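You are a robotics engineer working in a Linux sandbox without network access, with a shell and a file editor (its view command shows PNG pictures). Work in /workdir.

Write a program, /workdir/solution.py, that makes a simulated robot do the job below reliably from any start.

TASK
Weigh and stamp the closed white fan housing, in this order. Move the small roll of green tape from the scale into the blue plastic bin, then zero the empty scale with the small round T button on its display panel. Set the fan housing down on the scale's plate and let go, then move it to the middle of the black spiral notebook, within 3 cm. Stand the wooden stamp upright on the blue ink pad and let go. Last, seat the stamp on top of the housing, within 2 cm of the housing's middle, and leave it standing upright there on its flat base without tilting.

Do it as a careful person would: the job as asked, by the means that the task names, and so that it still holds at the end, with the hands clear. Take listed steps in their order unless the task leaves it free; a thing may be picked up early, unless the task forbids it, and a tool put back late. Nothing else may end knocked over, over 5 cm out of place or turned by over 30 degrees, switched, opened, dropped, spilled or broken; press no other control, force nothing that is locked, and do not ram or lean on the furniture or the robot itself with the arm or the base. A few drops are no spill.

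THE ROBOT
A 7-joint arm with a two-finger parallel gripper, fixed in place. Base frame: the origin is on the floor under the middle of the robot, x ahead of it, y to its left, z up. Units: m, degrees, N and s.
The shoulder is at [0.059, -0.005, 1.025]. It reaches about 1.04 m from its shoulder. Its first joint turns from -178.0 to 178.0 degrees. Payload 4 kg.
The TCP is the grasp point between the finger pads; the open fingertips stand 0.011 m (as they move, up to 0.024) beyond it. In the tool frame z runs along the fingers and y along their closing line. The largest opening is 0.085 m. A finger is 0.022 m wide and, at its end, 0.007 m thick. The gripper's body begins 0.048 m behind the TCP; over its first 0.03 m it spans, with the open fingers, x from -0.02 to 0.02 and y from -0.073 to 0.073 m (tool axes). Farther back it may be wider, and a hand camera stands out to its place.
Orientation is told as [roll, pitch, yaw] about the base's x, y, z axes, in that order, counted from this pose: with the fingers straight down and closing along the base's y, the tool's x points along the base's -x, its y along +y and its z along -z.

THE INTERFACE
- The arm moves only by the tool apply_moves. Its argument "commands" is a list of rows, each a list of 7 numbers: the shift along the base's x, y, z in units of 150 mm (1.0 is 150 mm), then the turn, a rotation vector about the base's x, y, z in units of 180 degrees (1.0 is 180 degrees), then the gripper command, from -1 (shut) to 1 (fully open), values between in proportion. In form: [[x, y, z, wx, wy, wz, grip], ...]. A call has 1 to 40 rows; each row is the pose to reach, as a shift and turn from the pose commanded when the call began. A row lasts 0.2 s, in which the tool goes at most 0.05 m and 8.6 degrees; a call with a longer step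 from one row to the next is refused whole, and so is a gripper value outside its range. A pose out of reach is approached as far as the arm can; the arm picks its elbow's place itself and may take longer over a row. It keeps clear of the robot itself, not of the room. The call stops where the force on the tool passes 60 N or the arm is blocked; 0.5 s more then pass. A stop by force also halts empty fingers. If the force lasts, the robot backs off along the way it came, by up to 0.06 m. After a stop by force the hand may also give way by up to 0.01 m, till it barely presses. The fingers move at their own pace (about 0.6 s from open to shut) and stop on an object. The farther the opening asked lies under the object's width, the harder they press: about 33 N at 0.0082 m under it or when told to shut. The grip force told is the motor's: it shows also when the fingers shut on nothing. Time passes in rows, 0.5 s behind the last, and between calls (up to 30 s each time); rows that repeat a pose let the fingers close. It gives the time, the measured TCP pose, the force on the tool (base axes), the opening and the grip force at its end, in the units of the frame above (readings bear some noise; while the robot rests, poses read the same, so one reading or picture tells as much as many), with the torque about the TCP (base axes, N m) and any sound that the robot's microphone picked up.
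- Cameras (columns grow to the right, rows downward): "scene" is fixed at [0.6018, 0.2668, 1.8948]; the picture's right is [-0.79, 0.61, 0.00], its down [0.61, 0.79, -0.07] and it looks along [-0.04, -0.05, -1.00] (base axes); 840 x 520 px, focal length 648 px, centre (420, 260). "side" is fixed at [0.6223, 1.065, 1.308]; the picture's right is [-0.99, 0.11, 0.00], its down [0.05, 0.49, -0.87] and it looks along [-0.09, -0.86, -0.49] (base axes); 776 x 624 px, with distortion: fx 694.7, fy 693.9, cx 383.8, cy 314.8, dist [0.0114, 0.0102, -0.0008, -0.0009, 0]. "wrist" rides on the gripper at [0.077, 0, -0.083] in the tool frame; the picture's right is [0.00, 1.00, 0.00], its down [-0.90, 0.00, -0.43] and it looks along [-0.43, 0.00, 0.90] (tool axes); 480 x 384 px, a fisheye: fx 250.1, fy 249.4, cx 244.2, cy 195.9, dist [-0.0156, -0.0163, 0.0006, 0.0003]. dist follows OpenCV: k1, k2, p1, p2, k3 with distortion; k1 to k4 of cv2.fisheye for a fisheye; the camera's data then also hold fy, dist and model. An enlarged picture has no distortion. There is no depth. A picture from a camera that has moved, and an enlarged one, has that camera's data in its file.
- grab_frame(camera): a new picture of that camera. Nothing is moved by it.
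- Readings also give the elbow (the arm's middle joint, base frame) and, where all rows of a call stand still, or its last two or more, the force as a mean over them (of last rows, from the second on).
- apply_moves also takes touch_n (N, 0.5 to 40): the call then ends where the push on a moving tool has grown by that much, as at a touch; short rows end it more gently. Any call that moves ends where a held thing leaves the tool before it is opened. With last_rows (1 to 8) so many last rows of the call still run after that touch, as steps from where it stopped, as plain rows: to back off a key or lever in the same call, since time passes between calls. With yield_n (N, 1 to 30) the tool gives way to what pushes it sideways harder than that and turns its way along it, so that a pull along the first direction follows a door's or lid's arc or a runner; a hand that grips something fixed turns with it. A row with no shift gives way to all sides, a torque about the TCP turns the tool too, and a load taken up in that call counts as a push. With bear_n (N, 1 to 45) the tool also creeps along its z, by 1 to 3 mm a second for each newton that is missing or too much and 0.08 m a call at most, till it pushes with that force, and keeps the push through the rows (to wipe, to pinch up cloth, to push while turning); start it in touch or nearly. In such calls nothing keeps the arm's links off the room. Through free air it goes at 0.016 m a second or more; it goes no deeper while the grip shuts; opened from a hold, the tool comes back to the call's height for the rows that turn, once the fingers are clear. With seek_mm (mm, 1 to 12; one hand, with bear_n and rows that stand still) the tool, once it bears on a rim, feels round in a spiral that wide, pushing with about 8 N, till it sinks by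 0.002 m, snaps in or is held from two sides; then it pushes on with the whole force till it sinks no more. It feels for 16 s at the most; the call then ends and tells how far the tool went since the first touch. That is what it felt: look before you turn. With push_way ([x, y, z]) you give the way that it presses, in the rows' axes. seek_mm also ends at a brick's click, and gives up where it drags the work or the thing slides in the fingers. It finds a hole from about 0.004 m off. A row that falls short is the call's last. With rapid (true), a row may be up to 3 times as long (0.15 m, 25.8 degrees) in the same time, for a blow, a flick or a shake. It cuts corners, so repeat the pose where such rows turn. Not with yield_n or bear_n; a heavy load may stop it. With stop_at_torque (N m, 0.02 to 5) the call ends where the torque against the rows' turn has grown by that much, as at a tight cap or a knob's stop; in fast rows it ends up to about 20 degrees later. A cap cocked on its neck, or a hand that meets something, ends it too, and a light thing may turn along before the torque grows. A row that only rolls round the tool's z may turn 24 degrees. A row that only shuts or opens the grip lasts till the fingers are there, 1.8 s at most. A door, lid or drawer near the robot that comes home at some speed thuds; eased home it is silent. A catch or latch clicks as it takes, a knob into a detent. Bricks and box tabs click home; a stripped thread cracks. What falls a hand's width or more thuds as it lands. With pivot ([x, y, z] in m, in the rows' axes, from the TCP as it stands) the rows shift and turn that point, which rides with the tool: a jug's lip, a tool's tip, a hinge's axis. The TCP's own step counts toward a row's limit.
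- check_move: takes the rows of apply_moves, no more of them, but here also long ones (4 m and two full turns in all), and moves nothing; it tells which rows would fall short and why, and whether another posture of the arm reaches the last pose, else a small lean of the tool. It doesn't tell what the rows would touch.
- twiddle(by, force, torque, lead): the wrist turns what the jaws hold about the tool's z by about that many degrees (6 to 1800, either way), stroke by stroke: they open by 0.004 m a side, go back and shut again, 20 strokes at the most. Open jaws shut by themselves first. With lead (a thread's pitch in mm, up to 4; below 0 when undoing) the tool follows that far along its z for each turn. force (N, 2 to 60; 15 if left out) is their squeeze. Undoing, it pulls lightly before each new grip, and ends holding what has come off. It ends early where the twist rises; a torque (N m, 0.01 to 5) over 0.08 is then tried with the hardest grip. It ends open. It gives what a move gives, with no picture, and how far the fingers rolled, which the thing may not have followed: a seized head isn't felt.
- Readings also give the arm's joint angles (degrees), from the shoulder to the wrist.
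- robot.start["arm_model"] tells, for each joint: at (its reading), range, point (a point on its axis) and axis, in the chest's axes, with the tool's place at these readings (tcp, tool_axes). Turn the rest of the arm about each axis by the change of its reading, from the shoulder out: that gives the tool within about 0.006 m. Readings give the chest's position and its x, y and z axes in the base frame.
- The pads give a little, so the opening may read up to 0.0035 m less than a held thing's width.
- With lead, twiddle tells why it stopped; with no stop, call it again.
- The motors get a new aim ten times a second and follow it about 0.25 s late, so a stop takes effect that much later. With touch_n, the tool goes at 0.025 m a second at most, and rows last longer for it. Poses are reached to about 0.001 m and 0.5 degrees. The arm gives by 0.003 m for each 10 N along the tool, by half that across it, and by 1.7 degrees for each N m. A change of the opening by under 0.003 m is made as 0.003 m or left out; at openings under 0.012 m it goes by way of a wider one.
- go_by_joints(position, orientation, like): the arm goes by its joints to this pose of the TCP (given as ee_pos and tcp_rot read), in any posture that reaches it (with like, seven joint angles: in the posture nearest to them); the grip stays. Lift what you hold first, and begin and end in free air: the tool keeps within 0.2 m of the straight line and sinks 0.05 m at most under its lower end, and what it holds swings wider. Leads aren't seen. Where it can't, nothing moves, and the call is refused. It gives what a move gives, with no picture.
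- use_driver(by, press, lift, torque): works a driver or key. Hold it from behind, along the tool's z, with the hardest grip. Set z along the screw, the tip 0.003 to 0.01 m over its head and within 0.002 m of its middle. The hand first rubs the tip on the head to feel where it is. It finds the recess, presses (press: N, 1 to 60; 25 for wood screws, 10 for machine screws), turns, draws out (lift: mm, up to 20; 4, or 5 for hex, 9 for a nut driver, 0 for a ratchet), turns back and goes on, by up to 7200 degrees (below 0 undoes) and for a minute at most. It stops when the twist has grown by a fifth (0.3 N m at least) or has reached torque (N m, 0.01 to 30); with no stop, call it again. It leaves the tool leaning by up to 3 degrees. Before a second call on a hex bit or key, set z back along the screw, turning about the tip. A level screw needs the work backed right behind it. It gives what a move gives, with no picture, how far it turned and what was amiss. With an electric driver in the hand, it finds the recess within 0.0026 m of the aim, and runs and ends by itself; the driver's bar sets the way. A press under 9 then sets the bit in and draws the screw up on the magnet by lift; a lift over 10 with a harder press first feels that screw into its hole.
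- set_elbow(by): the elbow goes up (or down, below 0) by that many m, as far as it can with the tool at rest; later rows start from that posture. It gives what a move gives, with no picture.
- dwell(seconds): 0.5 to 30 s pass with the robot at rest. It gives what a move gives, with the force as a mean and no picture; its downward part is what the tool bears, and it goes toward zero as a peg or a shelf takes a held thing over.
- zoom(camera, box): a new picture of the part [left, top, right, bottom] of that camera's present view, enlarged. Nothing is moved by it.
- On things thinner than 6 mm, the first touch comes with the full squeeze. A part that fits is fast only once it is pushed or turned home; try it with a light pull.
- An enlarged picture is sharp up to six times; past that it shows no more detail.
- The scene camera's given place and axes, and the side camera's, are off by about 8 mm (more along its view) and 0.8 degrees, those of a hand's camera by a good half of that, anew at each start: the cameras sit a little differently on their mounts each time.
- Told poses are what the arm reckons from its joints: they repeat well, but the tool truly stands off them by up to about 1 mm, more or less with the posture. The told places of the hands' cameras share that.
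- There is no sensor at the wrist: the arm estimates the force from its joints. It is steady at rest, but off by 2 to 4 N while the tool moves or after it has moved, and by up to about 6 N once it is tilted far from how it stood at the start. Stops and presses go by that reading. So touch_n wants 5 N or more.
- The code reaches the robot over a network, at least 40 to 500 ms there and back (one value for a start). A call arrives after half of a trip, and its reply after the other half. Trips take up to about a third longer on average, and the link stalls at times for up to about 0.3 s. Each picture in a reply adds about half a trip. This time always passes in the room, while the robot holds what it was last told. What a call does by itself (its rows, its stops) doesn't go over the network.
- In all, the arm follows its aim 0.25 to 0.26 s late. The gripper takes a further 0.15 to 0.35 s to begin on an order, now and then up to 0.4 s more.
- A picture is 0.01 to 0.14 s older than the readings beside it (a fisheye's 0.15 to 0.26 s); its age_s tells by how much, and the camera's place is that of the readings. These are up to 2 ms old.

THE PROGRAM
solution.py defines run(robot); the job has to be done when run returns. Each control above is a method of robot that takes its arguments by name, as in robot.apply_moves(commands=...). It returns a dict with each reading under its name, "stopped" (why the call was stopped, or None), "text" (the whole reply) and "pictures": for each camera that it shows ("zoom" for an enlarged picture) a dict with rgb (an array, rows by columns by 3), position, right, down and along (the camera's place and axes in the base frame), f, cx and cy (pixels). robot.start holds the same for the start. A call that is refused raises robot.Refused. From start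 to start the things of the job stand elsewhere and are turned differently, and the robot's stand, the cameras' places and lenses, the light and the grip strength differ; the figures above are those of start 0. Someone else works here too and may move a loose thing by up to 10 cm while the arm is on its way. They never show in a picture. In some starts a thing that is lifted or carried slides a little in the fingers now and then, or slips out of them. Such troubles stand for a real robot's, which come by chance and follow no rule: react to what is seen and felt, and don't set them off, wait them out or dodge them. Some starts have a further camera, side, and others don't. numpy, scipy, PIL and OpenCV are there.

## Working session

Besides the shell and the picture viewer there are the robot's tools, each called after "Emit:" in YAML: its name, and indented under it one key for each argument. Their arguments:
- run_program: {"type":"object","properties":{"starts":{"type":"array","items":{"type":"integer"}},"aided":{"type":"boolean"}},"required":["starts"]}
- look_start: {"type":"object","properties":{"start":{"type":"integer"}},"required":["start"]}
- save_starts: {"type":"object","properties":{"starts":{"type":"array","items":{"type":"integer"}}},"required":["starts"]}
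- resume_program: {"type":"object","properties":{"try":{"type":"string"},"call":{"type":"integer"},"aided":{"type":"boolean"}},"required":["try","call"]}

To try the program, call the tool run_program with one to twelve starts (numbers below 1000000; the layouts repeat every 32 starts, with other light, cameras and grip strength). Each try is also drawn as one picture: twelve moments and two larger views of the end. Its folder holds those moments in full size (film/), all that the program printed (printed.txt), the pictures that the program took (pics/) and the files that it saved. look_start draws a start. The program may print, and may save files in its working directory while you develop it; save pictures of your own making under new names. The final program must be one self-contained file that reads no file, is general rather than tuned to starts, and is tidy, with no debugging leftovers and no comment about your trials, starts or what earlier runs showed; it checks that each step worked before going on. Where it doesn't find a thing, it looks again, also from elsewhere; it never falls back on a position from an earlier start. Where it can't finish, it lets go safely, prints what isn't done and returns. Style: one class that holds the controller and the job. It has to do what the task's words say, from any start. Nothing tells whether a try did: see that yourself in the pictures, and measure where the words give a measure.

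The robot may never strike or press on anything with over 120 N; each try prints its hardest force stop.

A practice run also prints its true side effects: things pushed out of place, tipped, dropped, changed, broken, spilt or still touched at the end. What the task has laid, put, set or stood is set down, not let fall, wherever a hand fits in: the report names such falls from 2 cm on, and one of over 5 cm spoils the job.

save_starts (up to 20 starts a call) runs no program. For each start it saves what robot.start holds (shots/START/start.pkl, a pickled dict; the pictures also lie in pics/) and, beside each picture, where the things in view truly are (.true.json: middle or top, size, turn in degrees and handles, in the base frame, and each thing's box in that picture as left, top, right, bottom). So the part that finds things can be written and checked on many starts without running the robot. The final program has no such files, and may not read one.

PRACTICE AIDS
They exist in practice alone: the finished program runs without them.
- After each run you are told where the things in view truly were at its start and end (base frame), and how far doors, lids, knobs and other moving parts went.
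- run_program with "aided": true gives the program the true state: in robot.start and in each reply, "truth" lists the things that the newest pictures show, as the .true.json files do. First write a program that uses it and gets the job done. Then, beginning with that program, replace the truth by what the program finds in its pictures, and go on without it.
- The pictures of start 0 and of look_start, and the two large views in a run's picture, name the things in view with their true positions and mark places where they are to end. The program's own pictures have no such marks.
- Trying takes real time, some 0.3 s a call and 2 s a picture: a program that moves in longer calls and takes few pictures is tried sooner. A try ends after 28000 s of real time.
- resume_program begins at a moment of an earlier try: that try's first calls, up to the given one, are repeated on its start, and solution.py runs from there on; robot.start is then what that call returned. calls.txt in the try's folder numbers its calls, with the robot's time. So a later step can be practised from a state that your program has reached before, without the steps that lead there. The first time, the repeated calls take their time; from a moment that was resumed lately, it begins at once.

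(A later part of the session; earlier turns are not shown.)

View /tmp/m.png

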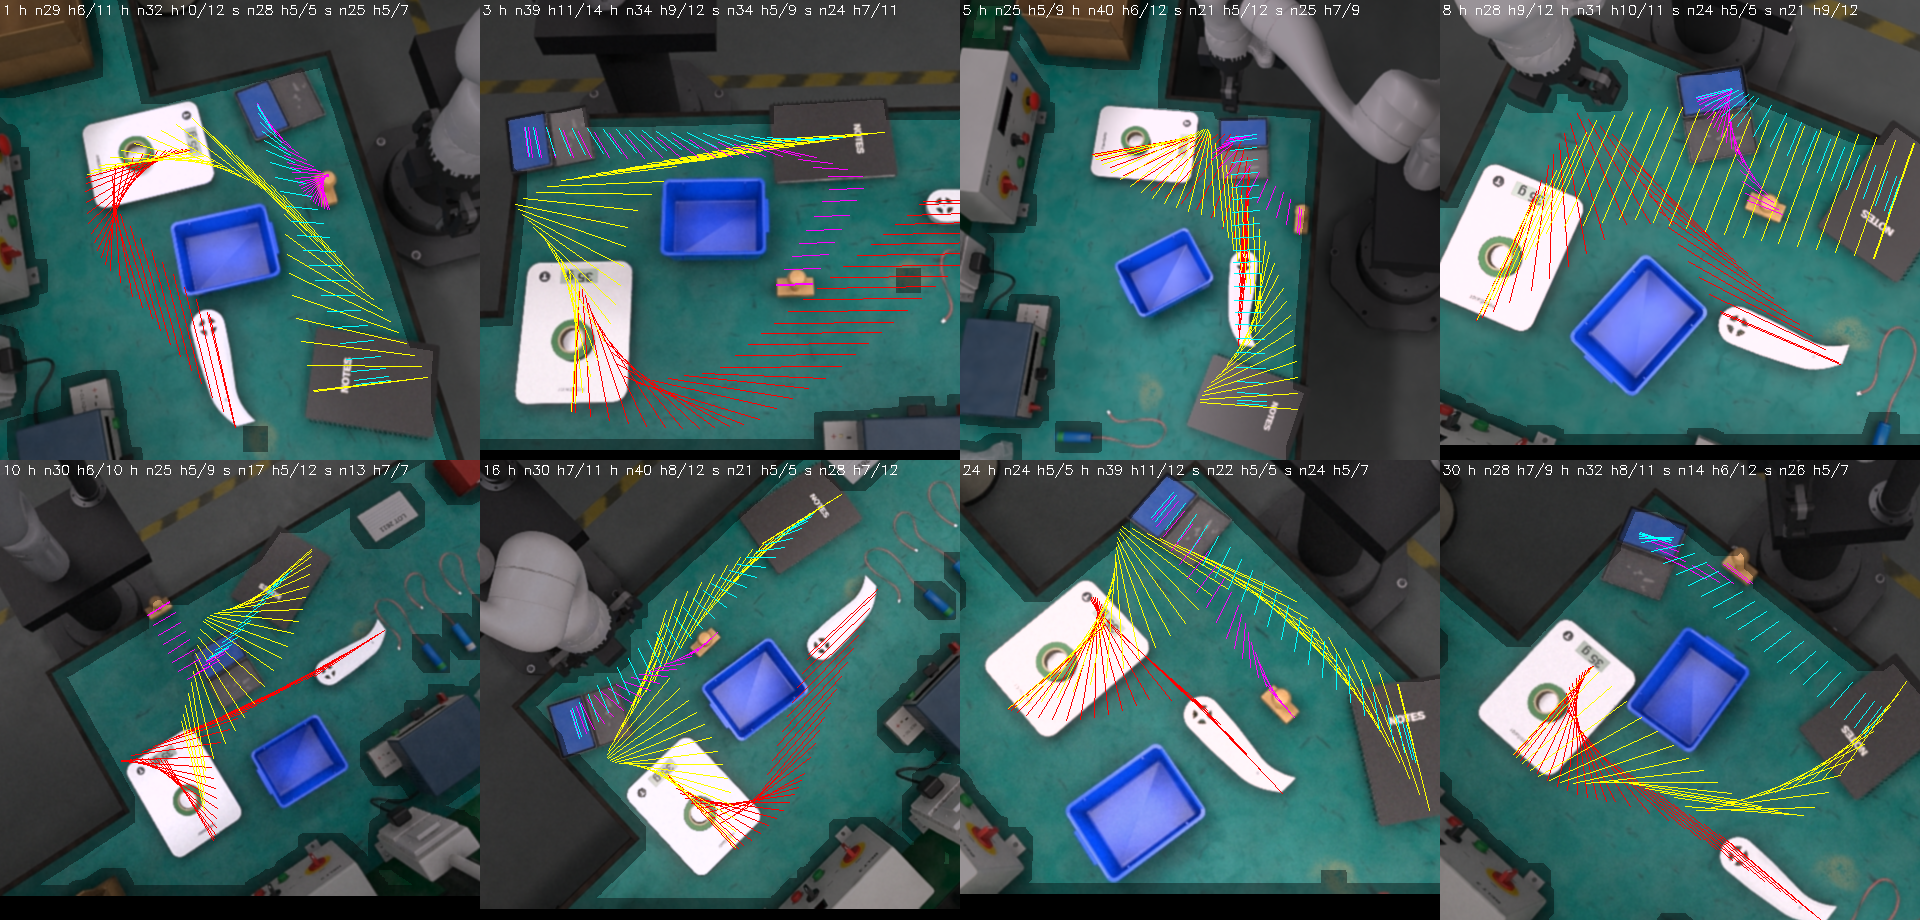

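```bash
cd /workdir && cat dev/build.sh && wc src/*.py && cat src/a_geom.py
```

```text
#!/bin/sh
cd /workdir; cat src/a_geom.py src/b_vision.py src/c_job.py $1 > solution.py; python -m py_compile solution.py
  237  1560 11018 src/a_geom.py
  362  2493 20553 src/b_vision.py
  560  3118 29136 src/c_job.py
   45   127  2387 src/z_aided.py
   71   255  4173 src/z_dev.py
   15    48   899 src/z_drop.py
 1290  7601 68166 total
"""Weigh and stamp the fan housing.

Poses are 4 x 4 matrices in the base frame; lengths are in metres, angles in degrees. A thing's own
frame has its origin in the middle of its underside, with z up.
"""
from itertools import combinations, product
from types import SimpleNamespace

import cv2
import numpy as np
from scipy.spatial import cKDTree
from scipy.spatial.transform import Rotation

# A thing may rest on those that are listed before it.
SIZE = {
    "scale": (0.168, 0.218, 0.018),
    "notebook": (0.155, 0.210, 0.013),
    "pad": (0.110, 0.072, 0.016),
    "bin": (0.128, 0.164, 0.066),
    "housing": (0.195, 0.067, 0.025),
    "tape": (0.062, 0.062, 0.019),
    "stamp": (0.058, 0.030, 0.077),
}
# Where on a thing another one is to stand, and how far off that may be.
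SEAT = {
    "scale": (0.0, 0.024, 0.018),
    "notebook": (0.001, 0.0, 0.013),
    "pad": (0.0, 0.0, 0.014),
    "bin": (0.0, 0.0, 0.003),
    "housing": (0.006, 0.004, 0.025),
}
SEAT_TOLERANCE = {"scale": 0.03, "notebook": 0.018, "pad": 0.015, "bin": 0.06, "housing": 0.009}
BIN_FLOOR, BIN_MOUTH = (0.098, 0.132), (0.114, 0.150)
BUTTON = (0.055, -0.086, 0.021)
# Finger openings for each thing: on the way down, and when it is held.
OPENING = {"tape": (0.037, 0.017), "housing": (0.064, 0.051), "stamp": (0.060, 0.029)}
WIDEST = 0.085
# How near the wrist joint may come to the shoulder before the elbow is folded to its end.
FOLDED = 0.275
CAMERA = (0.077, 0.0, -0.083)
# The least likeness, out of 2, at which a thing counts as recognised: near its place, and anywhere on the bench.
RECOGNISED = 1.15
UNMISTAKABLE = {"scale": 1.25, "notebook": 1.3, "pad": 1.3, "bin": 1.48, "housing": 1.4, "tape": 1.15, "stamp": 1.48}
# A first guess; the wrist camera measures it.
BENCH_HEIGHT = 0.76


# ---------------------------------------------------------------------------------------- geometry

def frame(position=(0, 0, 0), turn=(0, 0, 0)):
    """The pose with this position and rotation vector."""
    pose = np.eye(4)
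    pose[:3, :3] = Rotation.from_rotvec(turn, degrees=True).as_matrix()
    pose[:3, 3] = position
    return pose


def place(pose, points):
    """Points given in a pose's frame, in its parent frame; also for a stack of poses."""
    points = np.asarray(points, float)
    if pose.ndim == 2:
        return points @ pose[:3, :3].T + pose[:3, 3]
    return points @ pose[:, :3, :3].transpose(0, 2, 1) + pose[:, None, :3, 3]


def wrap(angle):
    return (angle + 180.0) % 360.0 - 180.0


def penalty(excess, unit):
    return (np.maximum(excess, 0) / unit) ** 2


def yaw_of(pose):
    return np.degrees(np.arctan2(pose[1, 0], pose[0, 0]))


def tilt_of(pose):
    return np.degrees(np.arccos(np.clip(pose[2, 2], -1, 1)))


def hand_pose(position, heading, lean=(0, 0)):
    """Fingers down, the camera's side towards heading, then the fingers leant towards lean (x, y)."""
    return frame(position, (lean[1], -lean[0], 0)) @ frame(turn=(0, 0, heading)) @ np.diag([1.0, -1, -1, 1])


def heading_and_lean(poses):
    """The inverse of hand_pose for the orientation; also for a stack of poses."""
    side, along = poses[..., :3, 0], poses[..., :3, 2]
    flat = side[..., :2] + along[..., :2] * (side[..., 2] / (1 - along[..., 2]))[..., None]
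    sine = np.maximum(np.linalg.norm(along[..., :2], axis=-1), 1e-9)
    lean = along[..., :2] * (np.degrees(np.arctan2(sine, -along[..., 2])) / sine)[..., None]
    return np.degrees(np.arctan2(flat[..., 1], flat[..., 0])), lean


def raised(pose, by):
    return frame((0, 0, by)) @ pose


def backed(pose, by):
    return pose @ frame((0, 0, -by))


def course(waypoints, step):
    """Rows of position, heading and lean along waypoints, eased in and out and at rest at the end."""
    legs = np.diff(waypoints, axis=0)
    rows = np.maximum(np.linalg.norm(legs[:, :3], axis=1) / step, np.linalg.norm(legs[:, 3:], axis=1) / 7.5)
    ends = np.concatenate([[0], np.cumsum(rows + 1e-6)])
    count = int(np.ceil(ends[-1])) + 3
    speed = np.minimum(4, np.minimum(np.arange(count + 1) + 1, np.arange(count, -1, -1)))
    way = ends[-1] * np.cumsum(speed) / speed.sum()
    return np.column_stack([np.interp(way, ends, column) for column in waypoints.T])


def resample(corners, step):
    """Evenly spaced points round a closed outline, and the outline's direction at each."""
    corners = np.asarray(corners, float)
    sides = np.roll(corners, -1, axis=0) - corners
    lengths = np.linalg.norm(sides, axis=1)
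    ends = np.cumsum(lengths)
    count = max(8, round(ends[-1] / step))
    way = (np.arange(count) + 0.5) * ends[-1] / count
    side = np.searchsorted(ends, way)
    directions = sides[side] / lengths[side, None]
    return corners[side] + directions * (way - ends[side] + lengths[side])[:, None], directions


def rectangle(x, y, z, width, length, radius=0.0):
    """The outline of a level rectangle with rounded corners, anticlockwise."""
    points = []
    for quarter, (sx, sy) in enumerate([(1, 1), (-1, 1), (-1, -1), (1, -1)]):
        for angle in np.radians(90 * quarter + np.linspace(0, 90, 6 if radius else 1)):
            points.append((x + sx * (width / 2 - radius) + radius * np.cos(angle),
                           y + sy * (length / 2 - radius) + radius * np.sin(angle), z))
    return np.array(points)


def circle(x, y, z, radius):
    angles = np.radians(np.arange(0, 360, 10))
    return np.column_stack([x + radius * np.cos(angles), y + radius * np.sin(angles), np.full(len(angles), z)])


def box_points(name, step=0.012):
    """Points round the lower and upper edge of a thing's bounding shape."""
    width, length, height = SIZE[name]
    rings = [circle(0, 0, z, width / 2) if name == "tape" else rectangle(0, 0, z, width, length)
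             for z in (0, height)]
    return np.vstack([resample(ring, step)[0] for ring in rings])


def fingertip(opening):
    """How far the fingertips stand beyond the TCP; they swing forward as they close."""
    return 0.0575 * np.sqrt(1 - ((opening / 2 - 0.0057) / 0.0575) ** 2) - 0.033


def hand_parts(opening):
    """The hand as convex parts, each given by points along its edges in the tool frame."""
    def prism(profile, x_from, x_to, step):
        outline = np.vstack([profile, resample(profile, step)[0]])
        return np.vstack([np.column_stack([np.full(len(outline), x), outline]) for x in (x_from, x_to)])

    half, tip = opening / 2, fingertip(opening)
    pad = np.array([(half, tip), (half + 0.008, tip), (half + 0.009, tip - 0.038), (half, tip - 0.038)])
    knuckle = np.array([(half + 0.008, tip - 0.017), (half + 0.014, tip - 0.020), (half + 0.015, tip - 0.050),
                        (half, tip - 0.050)])
    links = np.array([(half + 0.002, tip - 0.040), (half + 0.029, tip - 0.045), (half + 0.032, tip - 0.052),
                      (0.062 + opening / 14, -0.062 - opening / 4), (0.06, -0.09), (0.005, -0.08)])
    parts = [prism(profile * (side, 1), -thick, thick, 0.012) for side in (1, -1)
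             for profile, thick in ((pad, 0.011), (knuckle, 0.0135), (links, 0.019))]
    parts.append(prism([(0.04, -0.064), (0.044, -0.14), (-0.044, -0.14), (-0.04, -0.064)], -0.036, 0.036, 0.03))
    parts.append(prism([(0.02, -0.072), (0.02, -0.125), (-0.02, -0.125), (-0.02, -0.072)], 0.06, 0.105, 0.03))
    parts.append(prism([(0.048, -0.14), (0.048, -0.3), (-0.048, -0.3), (-0.048, -0.14)], -0.06, 0.09, 0.05))
    return parts


def distance_to(name, pose, points):
    """How far points are from a thing; below zero inside it."""
    local = (points - pose[:3, 3]) @ pose[:3, :3]
    width, length, height = SIZE[name]
    x, y, above = abs(local[..., 0]), abs(local[..., 1]), local[..., 2] - height
    beside = np.maximum(x - width / 2, y - length / 2)
    if name == "bin":
        share = np.clip(local[..., 2] / height, 0, 1)
        room = [(floor + share * (mouth - floor)) / 2 for floor, mouth in zip(BIN_FLOOR, BIN_MOUTH)]
        beside = np.maximum(beside, np.minimum(room[0] - x, room[1] - y))
    return np.hypot(np.maximum(beside, 0), np.maximum(above, 0)) + np.minimum(np.maximum(beside, above), 0)


def over(name, pose, points, margin=0.0):
    """Which points lie over a thing's footprint."""
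    local = (points - pose[:3, 3]) @ pose[:3, :3]
    return (abs(local[..., :2]) < np.array(SIZE[name][:2]) / 2 + margin).all(axis=-1)


def apart(first, second):
    """How far two poses differ, with 1 degree counted like 1 mm."""
    turn = Rotation.from_matrix(first[:3, :3].T @ second[:3, :3]).magnitude()
    return np.hypot(np.linalg.norm(first[:3, 3] - second[:3, 3]), np.degrees(turn) / 1000)


def grasps(name):
    """The ways to hold a thing: hand poses in its frame, and how awkward each is."""
    held = OPENING[name][1]
    if name == "stamp":
        ways = list(product(range(0, 360, 90), range(-75, 76, 5), (0.016, 0.006)))
        return (np.array([backed(frame((0, 0, 0.067), (0, 0, turn)) @ hand_pose((0, 0, 0), 0, (pitch, 0)),
                                 fingertip(held) - depth) for turn, pitch, depth in ways]),
                np.array([0.6 * (turn % 180 > 0) + (pitch / 30) ** 2 + 2 * (depth < 0.01) for turn, pitch, depth in ways]))
    if name == "tape":
        spots = [(frame(turn=(0, 0, turn)) @ frame((0, side * 0.022, 0)), 0)
                 for turn in range(0, 360, 15) for side in (1, -1)]
        pitches, rolls = range(-20, 21, 5), (0,)
    else:
        spots = [(frame((x, 0.0055, 0), (0, 0, turn)), ((x - 0.012) / 0.025) ** 2)
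                 for x in (-0.038, -0.023, -0.008, 0.002, 0.012, 0.022, 0.032) for turn in (0, 180)]
        pitches, rolls = range(-40, 41, 5), (-13, -10, -7, -4, 0, 4, 7, 10, 13)
    tips = [(x, y, fingertip(held)) for x in (-0.011, 0.011) for y in (-held / 2 - 0.008, held / 2 + 0.008)]
    poses, awkward = [], []
    for (spot, cost), pitch, roll in product(spots, pitches, rolls):
        pose = spot @ frame(turn=(roll, 0, 0)) @ hand_pose((0, 0, 0), 0, (pitch, 0))
        pose = backed(pose, (0.004 - abs(roll) / 6000 - place(pose, tips)[:, 2].min()) / -pose[2, 2])
        pose[:2, 3] = spot[:2, 3] - pose[:2, 2] * (SIZE[name][2] / 2 - pose[2, 3]) / pose[2, 2]
        poses.append(pose)
        awkward.append(cost + (roll / 6) ** 2 + (pitch / (12 if name == "tape" else 30)) ** 2)
    return np.array(poses), np.array(awkward)


def placements(target):
    """The ways in which a thing may be set down on a target: poses in its frame, and how awkward each is."""
    seat = np.array(SEAT[target])
    if target == "bin":
        spots = list(product((-0.01, 0, 0.01), (-0.026, -0.013, 0, 0.013, 0.026), (0, 0.006, 0.012)))
        return (np.array([frame(seat + spot) for spot in spots]),
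                np.array([(np.hypot(x, y) / 0.03) ** 2 + z / 0.003 for x, y, z in spots]))
    along, easy = {"scale": (90, 160), "notebook": (90, 90), "pad": (0, 25), "housing": (0, 8)}[target]
    turns = np.arange(0, 360, 5 if easy < 90 else 15)
    return np.array([frame(seat, (0, 0, along + turn)) for turn in turns]), (wrap(2 * turns) / 2 / easy) ** 2
```

```bash
cd /workdir && cat src/b_vision.py
```

```text
# ------------------------------------------------------------------------------------------ vision

GREEN, BLUE, WOOD, BENCH, PLAIN, WHITE, DARK, SPOT, SMOOTH, EDGE_COS, EDGE_SIN = range(11)


def patch(x, y, z, width, length, columns, rows):
    """A level grid of points."""
    return np.array([(x + dx * width, y + dy * length, z) for dx, dy in
                     product(np.linspace(-0.5, 0.5, columns), np.linspace(-0.5, 0.5, rows))])


def block(x, y, width, length, low, high, radius=0.0):
    return np.vstack([rectangle(x, y, z, width, length, radius) for z in (low, high)])


def spread(outline, step):
    return resample(outline, step)[0]


def build_models():
    """What each thing looks like, in its own frame.

    parts: convex pieces of its body; marks: outlines drawn on top of it; colours: (feature, weight, points)
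    that the picture should show there, or not if the weight is negative; period: the turn after which it
    looks the same; rests: the ways in which it can lie.
    """
    x, top, left, right = np.array([
        (-0.0975, 0.014, -0.003, -0.032), (-0.08, 0.0164, 0.011, -0.023), (-0.07, 0.018, 0.017, -0.019),
        (-0.06, 0.019, 0.0215, -0.017), (-0.05, 0.021, 0.0247, -0.0155), (-0.04, 0.022, 0.0265, -0.0155),
        (0.0, 0.0243, 0.0303, -0.0193), (0.022, 0.0244, 0.032, -0.0213), (0.069, 0.0244, 0.0336, -0.0224)]).T
    left, right = np.column_stack([x, left, top - 0.001]), np.column_stack([x, right, top - 0.001])
    fan = circle(0.069, 0.0056, 0.024, 0.028)
    shell = [np.vstack([left[a:b], right[a:b]]) for a, b in ((0, 2), (1, 4), (3, 6), (5, 9))] + [fan]
    spine = spread(np.linspace(left, right, 5)[1:4].mean(axis=0), 0.012)
    hub = frame((0.069, 0.0056, 0.0244))
    arc = np.radians(np.linspace(15, 75, 5))
    sector = np.vstack([np.column_stack([r * np.cos(arc), r * np.sin(arc), 0 * arc])[::way]
                        for r, way in ((0.0152, 1), (0.0072, -1))])
    sectors = [place(hub @ frame(turn=(0, 0, turn)), sector) for turn in range(0, 360, 90)]
    knob = np.vstack([circle(0, 0, z, r) for z, r in ((0.0465, 0.007), (0.058, 0.013), (0.068, 0.0143),
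                                                      (0.076, 0.011))])
    lettering, cover = patch(0.0046, 0.0454, 0.013, 0.048, 0.01, 7, 3), patch(0.004, 0, 0.013, 0.124, 0.19, 7, 11)
    cover = cover[(abs(cover - lettering.mean(axis=0)) > (0.036, 0.016, 1)).any(axis=1)]
    models = {
        "tape": dict(
            parts=[np.vstack([circle(0, 0, z, 0.031) for z in (0, 0.019)])],
            marks=[circle(0, 0, 0.019, 0.0203), circle(0, 0, 0.019, 0.0173)], period=1,
            colours=[(GREEN, 2, circle(0, 0, 0.019, 0.0257)), (GREEN, -1, circle(0, 0, 0.01, 0.042)[::2]),
                     (GREEN, -1, circle(0, 0, 0.019, 0.014)[::3])]),
        "bin": dict(
            parts=[np.vstack([block(0, 0, 0.128, 0.164, 0.061, 0.066, 0.01), rectangle(0, 0, 0, 0.104, 0.139)])],
            marks=[rectangle(0, 0, 0.066, 0.1185, 0.1545, 0.005)], period=180,
            colours=[(BLUE, 2, spread(rectangle(0, 0, 0.066, 0.114, 0.150), 0.015)),
                     (BLUE, -2, spread(rectangle(0, 0, 0.05, 0.160, 0.200), 0.02))]),
        "scale": dict(
            parts=[block(0, 0, 0.1675, 0.217, 0.004, 0.018, 0.018)],
            marks=[rectangle(0, 0, 0.018, 0.1675, 0.217, 0.018), rectangle(0, -0.085, 0.018, 0.06, 0.024),
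                   circle(*BUTTON, 0.009)], period=360,
            colours=[(PLAIN, 2, spread(rectangle(0, 0, 0.018, 0.148, 0.198, 0.01), 0.025)),
                     (PLAIN, -1, spread(rectangle(0, 0, 0.01, 0.196, 0.246), 0.03)),
                     (SPOT, 1, circle(*BUTTON, 0.006)[::6]), (DARK, -1, patch(0, 0.06, 0.018, 0.12, 0.05, 4, 2))]),
        "housing": dict(
            parts=[np.vstack([part, part * (1, 1, 0.1)]) for part in shell],
            marks=[*sectors, circle(-0.054, 0.004, 0.021, 0.0028), np.vstack([right, fan[28:], fan[:9], left[::-1]])],
            period=360,
            colours=[(WHITE, 1.5, np.vstack([spine[spine[:, 0] < 0.05], place(hub, circle(0, 0, 0, 0.022)[::4])])),
                     (SMOOTH, 1, spine[abs(spine[:, 0]) < 0.042]),
                     (SPOT, 1.5, np.array([sector.mean(axis=0) for sector in sectors]))]),
        "notebook": dict(
            parts=[block(0.0022, 0, 0.1484, 0.2092, 0, 0.013)], marks=[], period=360,
            colours=[(DARK, 2, cover[::2]), (SMOOTH, 2.5, cover), (SMOOTH, -1, lettering),
                     (DARK, -0.8, spread(rectangle(0, 0, 0.006, 0.185, 0.24), 0.03))]),
        "pad": dict(
            parts=[block(0, 0, 0.108, 0.071, 0, 0.014), block(0, 0.0725, 0.108, 0.07, 0, 0.005)],
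            marks=[rectangle(0, 0, 0.014, 0.0992, 0.062)], period=360,
            colours=[(BLUE, 2, spread(rectangle(0, 0, 0.014, 0.086, 0.05), 0.014)),
                     (BLUE, -1.5, spread(rectangle(0, 0, 0.014, 0.114, 0.077), 0.018)),
                     (PLAIN, 1, patch(0, 0.073, 0.003, 0.08, 0.04, 4, 3))]),
        "stamp": dict(
            parts=[block(0, 0, 0.0575, 0.0275, 0.005, 0.019, 0.002), knob,
                   np.vstack([circle(0, 0, z, 0.007) for z in (0.02, 0.047)])], marks=[], period=180,
            rests=[np.eye(4), frame((0, 0.03, 0.014), (90, 0, 0)), frame((-0.03, 0, 0.029), (0, 106, 0))],
            colours=[(WOOD, 1.5, patch(0, 0, 0.0185, 0.048, 0.018, 6, 3)), (WOOD, 1, circle(0, 0, 0.066, 0.008)[::6]),
                     (WOOD, -1.5, spread(rectangle(0, 0, 0.012, 0.082, 0.056), 0.012))]),
    }
    return {name: SimpleNamespace(**{"rests": [np.eye(4)], **model}) for name, model in models.items()}


MODELS = build_models()


def finger_marks(opening):
    """The outlines of the finger pads and of their light edge strips, in the tool frame."""
    strip = [(0.011, 0.0015, -0.003), (0.011, 0.0066, -0.003), (0.011, 0.0066, -0.0375), (0.011, 0.0015, -0.0375)]
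    face = [(0.009, 0, 0), (-0.009, 0, 0), (-0.011, 0, -0.002), (-0.011, 0, -0.0375), (0.011, 0.0015, -0.0375),
            (0.011, 0.0015, -0.002)]
    return SimpleNamespace(parts=[], marks=[np.add(mark, (0, opening / 2, fingertip(opening))) * (1, side, 1)
                                            for mark in (strip, face) for side in (1, -1)])


def ramp(value, low, high):
    return np.clip((value - low) / (high - low), 0, 1)


def balanced(rgb):
    """The picture without its colour cast, which is judged from what is nearly grey."""
    pixels = rgb[::4, ::4].reshape(-1, 3)
    grey = pixels[(pixels.min(axis=1) > 0.72 * pixels.max(axis=1) + 0.02) & (pixels.max(axis=1) < 0.95)]
    if len(grey) < 200:
        return rgb
    return np.minimum(rgb / np.median(grey / grey.mean(axis=1, keepdims=True), axis=0), 1)


def make_view(picture, correction=np.eye(4)):
    """A picture without distortion, with its camera's pose and a mask of the pixels that can be used."""
    pose = frame(picture["position"])
    pose[:3, :3] = np.column_stack([picture["right"], picture["down"], picture["along"]])
    rgb, focal, centre = picture["rgb"].astype(np.float32) / 255, picture["f"], (picture["cx"], picture["cy"])
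    usable = np.ones(rgb.shape[:2], np.uint8)
    if picture.get("model") == "fisheye":
        lens = np.array([[focal, 0, centre[0]], [0, picture["fy"], centre[1]], [0, 0, 1]])
        size = (int(rgb.shape[1] * 1.75), int(rgb.shape[0] * 1.6))
        usable = cv2.circle(0 * usable, tuple(int(c) for c in centre), int(focal * 0.98), 1, -1)
        focal, centre = focal * 1.2, (size[0] / 2, size[1] / 2)
        flat = np.array([[focal, 0, centre[0]], [0, focal, centre[1]], [0, 0, 1]])
        maps = cv2.fisheye.initUndistortRectifyMap(lens, np.array(picture["dist"], float), np.eye(3), flat, size,
                                                   cv2.CV_32FC1)
        rgb, usable = cv2.remap(rgb, *maps, cv2.INTER_CUBIC).clip(0, 1), cv2.remap(usable, *maps, cv2.INTER_NEAREST)
    usable = cv2.erode(usable, np.ones((5, 5), np.uint8), borderValue=0)
    return SimpleNamespace(rgb=balanced(cv2.GaussianBlur(rgb, (0, 0), 0.8)), usable=usable, pose=pose @ correction,
                           focal=focal, centre=np.array(centre))


def to_camera(view, points):
    return (points - view.pose[:3, 3]) @ view.pose[:3, :3]


def project(view, points):
    local = to_camera(view, points)
    return view.focal * local[..., :2] / np.maximum(local[..., 2:], 0.005) + view.centre


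def pixel_size(view, point):
    return max(to_camera(view, point)[2], 0.05) / view.focal


def lookup(image, pixels):
    """The image's values at pixels; outside it, those of its border."""
    rows = np.clip(pixels[..., 1] + 0.5, 0, image.shape[0] - 1).astype(int)
    return image[rows, np.clip(pixels[..., 0] + 0.5, 0, image.shape[1] - 1).astype(int)]


def silhouette(view, parts, margin=0):
    """A mask of the pixels that convex parts cover."""
    mask = np.zeros_like(view.usable)
    for part in parts:
        cv2.fillConvexPoly(mask, cv2.convexHull(project(view, part).round().astype(np.int32)), 1)
    return cv2.dilate(mask, np.ones((2 * margin + 1, 2 * margin + 1), np.uint8))


def without(view, parts, margin=3):
    """The view with what these parts hide left out."""
    return SimpleNamespace(**{**vars(view), "usable": view.usable & (1 - silhouette(view, parts, margin))})


def features(view, pixel):
    """Maps from -1 to 1 of each colour class, and of the edges' direction; 0 where the view is hidden."""
    hue, saturation, value = cv2.split(cv2.cvtColor(view.rgb, cv2.COLOR_RGB2HSV))
    saturation = saturation * value / (value + 0.05)
    coloured = ramp(saturation, 0.14, 0.28)
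    plain = ramp(saturation, 0.38, 0.22)
    width = 2 * int(0.012 / pixel) + 1
    around = cv2.morphologyEx(value, cv2.MORPH_CLOSE, np.ones((width, width), np.uint8))
    blur = max(0.002 / pixel, 1.0)
    soft = cv2.GaussianBlur(view.rgb, (0, 0), blur)
    dx, dy = (cv2.Sobel(soft, -1, *order) * blur * 0.31 for order in ((1, 0), (0, 1)))
    xx, yy, xy = (cv2.transform(square, np.ones((1, 3))) for square in (dx * dx, dy * dy, dx * dy))
    energy = xx + yy + 0.07 ** 2
    classes = [coloured * ramp(abs(wrap(hue - middle)), half + 8, half - 8)
               for middle, half in ((112, 32), (226, 24), (32, 17), (168, 24))]
    classes += [plain, plain * ramp(value, 0.45, 0.65), plain * ramp(value, 0.68, 0.5),
                ramp(value / (around + 0.02), 0.85, 0.6), 0.07 ** 2 / energy]
    maps = [2 * shade - 1 for shade in classes] + [(xx - yy) / energy, 2 * xy / energy]
    return np.stack(maps, axis=-1).astype(np.float32) * view.usable[..., None]


def contour(view, model, pose, step):
    """Points of a thing's silhouette and marks (in its frame), and the edge's normal in the picture at each."""
    pixels = [project(view, place(pose, part)).astype(np.float32) for part in model.parts]
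    corners = [cv2.convexHull(part, returnPoints=False).ravel() for part in pixels]
    points, directions = [], []
    for index, outline in enumerate([part[hull] for part, hull in zip(model.parts, corners)] + model.marks):
        along, direction = resample(outline, step)
        keep = np.ones(len(along), bool)
        if index < len(pixels) > 1:
            seen = project(view, place(pose, along))
            for other, (part, hull) in enumerate(zip(pixels, corners)):
                sides = np.roll(part[hull], -1, axis=0) - part[hull]
                inward = sides[:, ::-1] * (-1, 1) / (np.linalg.norm(sides, axis=1, keepdims=True) + 1e-9)
                depth = (seen @ inward.T - (part[hull] * inward).sum(axis=1)).min(axis=1)
                keep &= (depth < -0.3) | (other == index)
        points.append(along[keep])
        directions.append(direction[keep])
    points, directions = np.vstack(points), np.vstack(directions)
    tangent = project(view, place(pose, points + 1e-4 * directions)) - project(view, place(pose, points))
    return points, tangent[:, ::-1] * (1, -1) / (np.linalg.norm(tangent, axis=1, keepdims=True) + 1e-9)


def edges_near(view, pixels, normals, reach):
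    """For each pixel: how far along its normal the likeliest edge lies, and how clear that is (0 to 1)."""
    steps = np.arange(-int(reach) - 2, int(reach) + 3)
    line = pixels[:, None] + steps[:, None] * normals[:, None]
    profile = sum(cv2.remap(view.rgb, (line + shift * normals[:, None, ::-1] * (1, -1)).astype(np.float32), None,
                            cv2.INTER_LINEAR) for shift in (-1.5, 0, 1.5)) / 3
    slope = np.linalg.norm(profile[:, 2:] - profile[:, :-2], axis=-1)
    before, at, after = slope[:, :-2], slope[:, 1:-1], slope[:, 2:]
    clear = at ** 2 / (at ** 2 + 0.05 ** 2) * ((at >= before) & (at > after))
    rank = clear * at ** 0.3 * np.exp(-(steps[2:-2] / reach) ** 2)
    best = (np.arange(len(pixels)), rank.argmax(axis=1))
    fraction = (after - before)[best] / np.maximum(2 * (2 * at - before - after)[best], 1e-6)
    return steps[2:-2][best[1]] + fraction.clip(-0.5, 0.5), clear[best] * lookup(view.usable, line).min(axis=1)


def refine(view, model, pose, leeway, reaches=(0.006, 0.005, 0.004, 0.003, 0.002, 0.002), step=0.004):
    """Fit a thing's pose to the edges in a view; leeway is how far it may shift and turn along the base's axes."""
    start, state, leeway = pose, np.zeros(6), np.array(leeway, float)

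    def posed(change):
        moved = frame(turn=change[3:] * leeway[3:]) @ start
        moved[:3, 3] = start[:3, 3] + change[:3] * leeway[:3]
        return moved

    for reach in reaches:
        reach = max(reach / pixel_size(view, pose[:3, 3]), 2.0)
        points, normals = contour(view, model, pose, step)
        pixels = project(view, place(pose, points))
        offset, clear = edges_near(view, pixels, normals, reach)
        slopes = np.column_stack([((project(view, place(posed(state + nudge), points)) - pixels) * normals).sum(axis=1)
                                  for nudge in 0.01 * np.eye(6)]) / 0.01
        change = np.zeros(6)
        for scale in (0.8, 0.5, 0.3, 0.2):
            weight = 0.3 * clear / (1 + ((offset - slopes @ change) / (scale * reach)) ** 2) ** 2
            change = np.linalg.solve(slopes.T @ (weight[:, None] * slopes) + np.eye(6),
                                     slopes.T @ (weight * offset) - state)
        state = state + change
        pose = posed(state)
    return pose


def support(view, model, pose, step=0.004):
    """The share of a thing's visible contour that lies on edges, and the share that is visible."""
    points, normals = contour(view, model, pose, step)
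    pixels = project(view, place(pose, points))
    reach = max(0.0015 / pixel_size(view, pose[:3, 3]), 1.5)
    offset, clear = edges_near(view, pixels, normals, 2 * reach)
    seen = lookup(view.usable, pixels)
    return (clear * np.exp(-(offset / reach) ** 2)).sum() / max(seen.sum(), 1), seen.mean()


def template(view, model, pose):
    """The features that a thing at a pose should show: points (in its frame), features and weights."""
    points, normals = contour(view, model, pose, 0.012)
    angle = 2 * np.arctan2(normals[:, 1], normals[:, 0])
    total = sum(abs(weight) for _, weight, _ in model.colours)
    groups = [(spots, feature, np.full(len(spots), weight / total / len(spots) / 2))
              for feature, weight, spots in model.colours]
    groups += [(points, EDGE_COS, np.cos(angle) / len(points) / 2), (points, EDGE_SIN, np.sin(angle) / len(points) / 2)]
    return (np.vstack([spots for spots, _, _ in groups]),
            np.concatenate([np.full(len(spots), feature) for spots, feature, _ in groups]),
            np.concatenate([weights for _, _, weights in groups]))


def respond(view, maps, positions, offsets, channels):
    """The features at offsets from each of many positions."""
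    local = to_camera(view, positions).astype(np.float32)[:, None] + (offsets @ view.pose[:3, :3]).astype(np.float32)
    scale = np.float32(view.focal) / np.maximum(local[..., 2], 0.005)
    column, row = (np.clip(local[..., axis] * scale + float(view.centre[axis] + 0.5), 0, maps.shape[1 - axis] - 1)
                   .astype(np.int32) for axis in (0, 1))
    return maps.ravel()[(row * maps.shape[1] + column) * maps.shape[2] + channels]


def lattice(centre, radius, step):
    """Positions on a level grid, up to a distance from its centre."""
    steps = step * np.arange(-int(radius / step), int(radius / step) + 1)
    offsets = np.stack(np.meshgrid(steps, steps, [0]), axis=-1).reshape(-1, 3)
    return centre + offsets[np.linalg.norm(offsets, axis=1) <= radius]


def match(view, maps, model, positions, turns):
    """How well the features suit a thing with each turn (rows) at each position (columns)."""
    scores = []
    for turn in turns:
        points, channels, weights = template(view, model, frame(np.median(positions, axis=0)) @ turn)
        scores.append(respond(view, maps, positions, place(turn, points), channels) @ weights)
    return np.array(scores)


def search(view, maps, model, positions, rest, count=3):
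    """The likeliest poses of a thing that rests in a given way at one of these positions, turned anyhow."""
    feature, _, spots = model.colours[0]
    positions = positions[(respond(view, maps, positions, place(rest, spots[::2]), feature) > 0).mean(axis=1) > 0.15]
    if not len(positions):
        return []
    yaws = np.arange(0, model.period if tilt_of(rest) < 1 else 360, 8.0)
    scores, poses = match(view, maps, model, positions, [frame(turn=(0, 0, yaw)) @ rest for yaw in yaws]), []
    for _ in range(count):
        turn, spot = np.unravel_index(scores.argmax(), scores.shape)
        scores[np.ix_(abs(wrap(yaws - yaws[turn])) < 30, np.linalg.norm(positions - positions[spot], axis=1) < 0.025)] = -1
        near = lattice(positions[spot], 0.009, 0.0015)
        turns = [frame(turn=(0, 0, yaws[turn] + more)) @ rest for more in range(-8, 9, 2)]
        turn, spot = divmod(match(view, maps, model, near, turns).argmax(), len(near))
        poses.append(frame(near[spot]) @ turns[turn])
    return poses


def likeness(view, maps, model, pose):
    """How well a view shows a thing at a pose: up to 1 for its colours and 1 for its edges."""
    agreement = weights = 0
    for feature, weight, spots in model.colours:
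        pixels = project(view, place(pose, spots))
        agreement += weight * lookup(maps[..., feature], pixels).mean()
        weights += abs(weight) * (lookup(view.usable, pixels).mean() + 0.05)
    on_edges, seen = support(view, model, pose)
    return (agreement / weights + on_edges) * ramp(seen, 0.1, 0.35)


def camera_error(view, hand, opening):
    """The correction of the wrist camera's pose that puts the fingers where the picture shows them, or None."""
    model = finger_marks(opening)
    points, normals = contour(view, model, hand, 0.003)
    angle = 2 * np.arctan2(normals[:, 1], normals[:, 0])
    steps = np.arange(-0.012, 0.0125, 0.001)
    shifts = np.array(list(product(steps, steps, 1.5 * steps[::2]))) @ view.pose[:3, :3].T
    maps = features(view, 0.0012)
    scores = sum(respond(view, maps, shifts, place(hand, points), channel) @ weights
                 for channel, weights in ((EDGE_COS, np.cos(angle)), (EDGE_SIN, np.sin(angle))))
    seen = refine(view, model, frame(shifts[scores.argmax()]) @ hand, (0.004, 0.004, 0.004, 0.3, 0.3, 0.3),
                  (0.002, 0.0015, 0.001, 0.001), 0.0015)
    if support(view, model, seen, 0.0015)[0] < 0.6:
        return None
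    return np.linalg.inv(view.pose) @ hand @ np.linalg.inv(seen) @ view.pose


def bare_bench(view, known):
    """A mask of the pixels that show the bench, thin wires and marks on it, or known parts."""
    bench = (features(view, 0.001)[..., BENCH] > 0).astype(np.uint8) | silhouette(view, known, 4)
    return cv2.morphologyEx(bench, cv2.MORPH_CLOSE, np.ones((7, 7), np.uint8)) & view.usable


def standing_up(views, masks, ground):
    """Points of whatever hides, in one view, a piece of the ground that another view shows bare."""
    kernel = np.ones((5, 5), np.uint8)
    bare = np.any([lookup(cv2.erode(mask, kernel), project(view, ground)) for view, mask in zip(views, masks)], axis=0)
    points = []
    for view, mask in zip(views, masks):
        hidden = ground[bare & (lookup(cv2.erode(view.usable - mask, kernel), project(view, ground)) > 0)]
        rays = (view.pose[:3, 3] - hidden) / (view.pose[2, 3] - hidden[:, 2:])
        points += [hidden + height * rays for height in np.arange(0.008, 0.125, 0.004)]
    points = np.vstack(points)
    return points[~np.any([lookup(mask, project(view, points)) for view, mask in zip(views, masks)], axis=0)]
```

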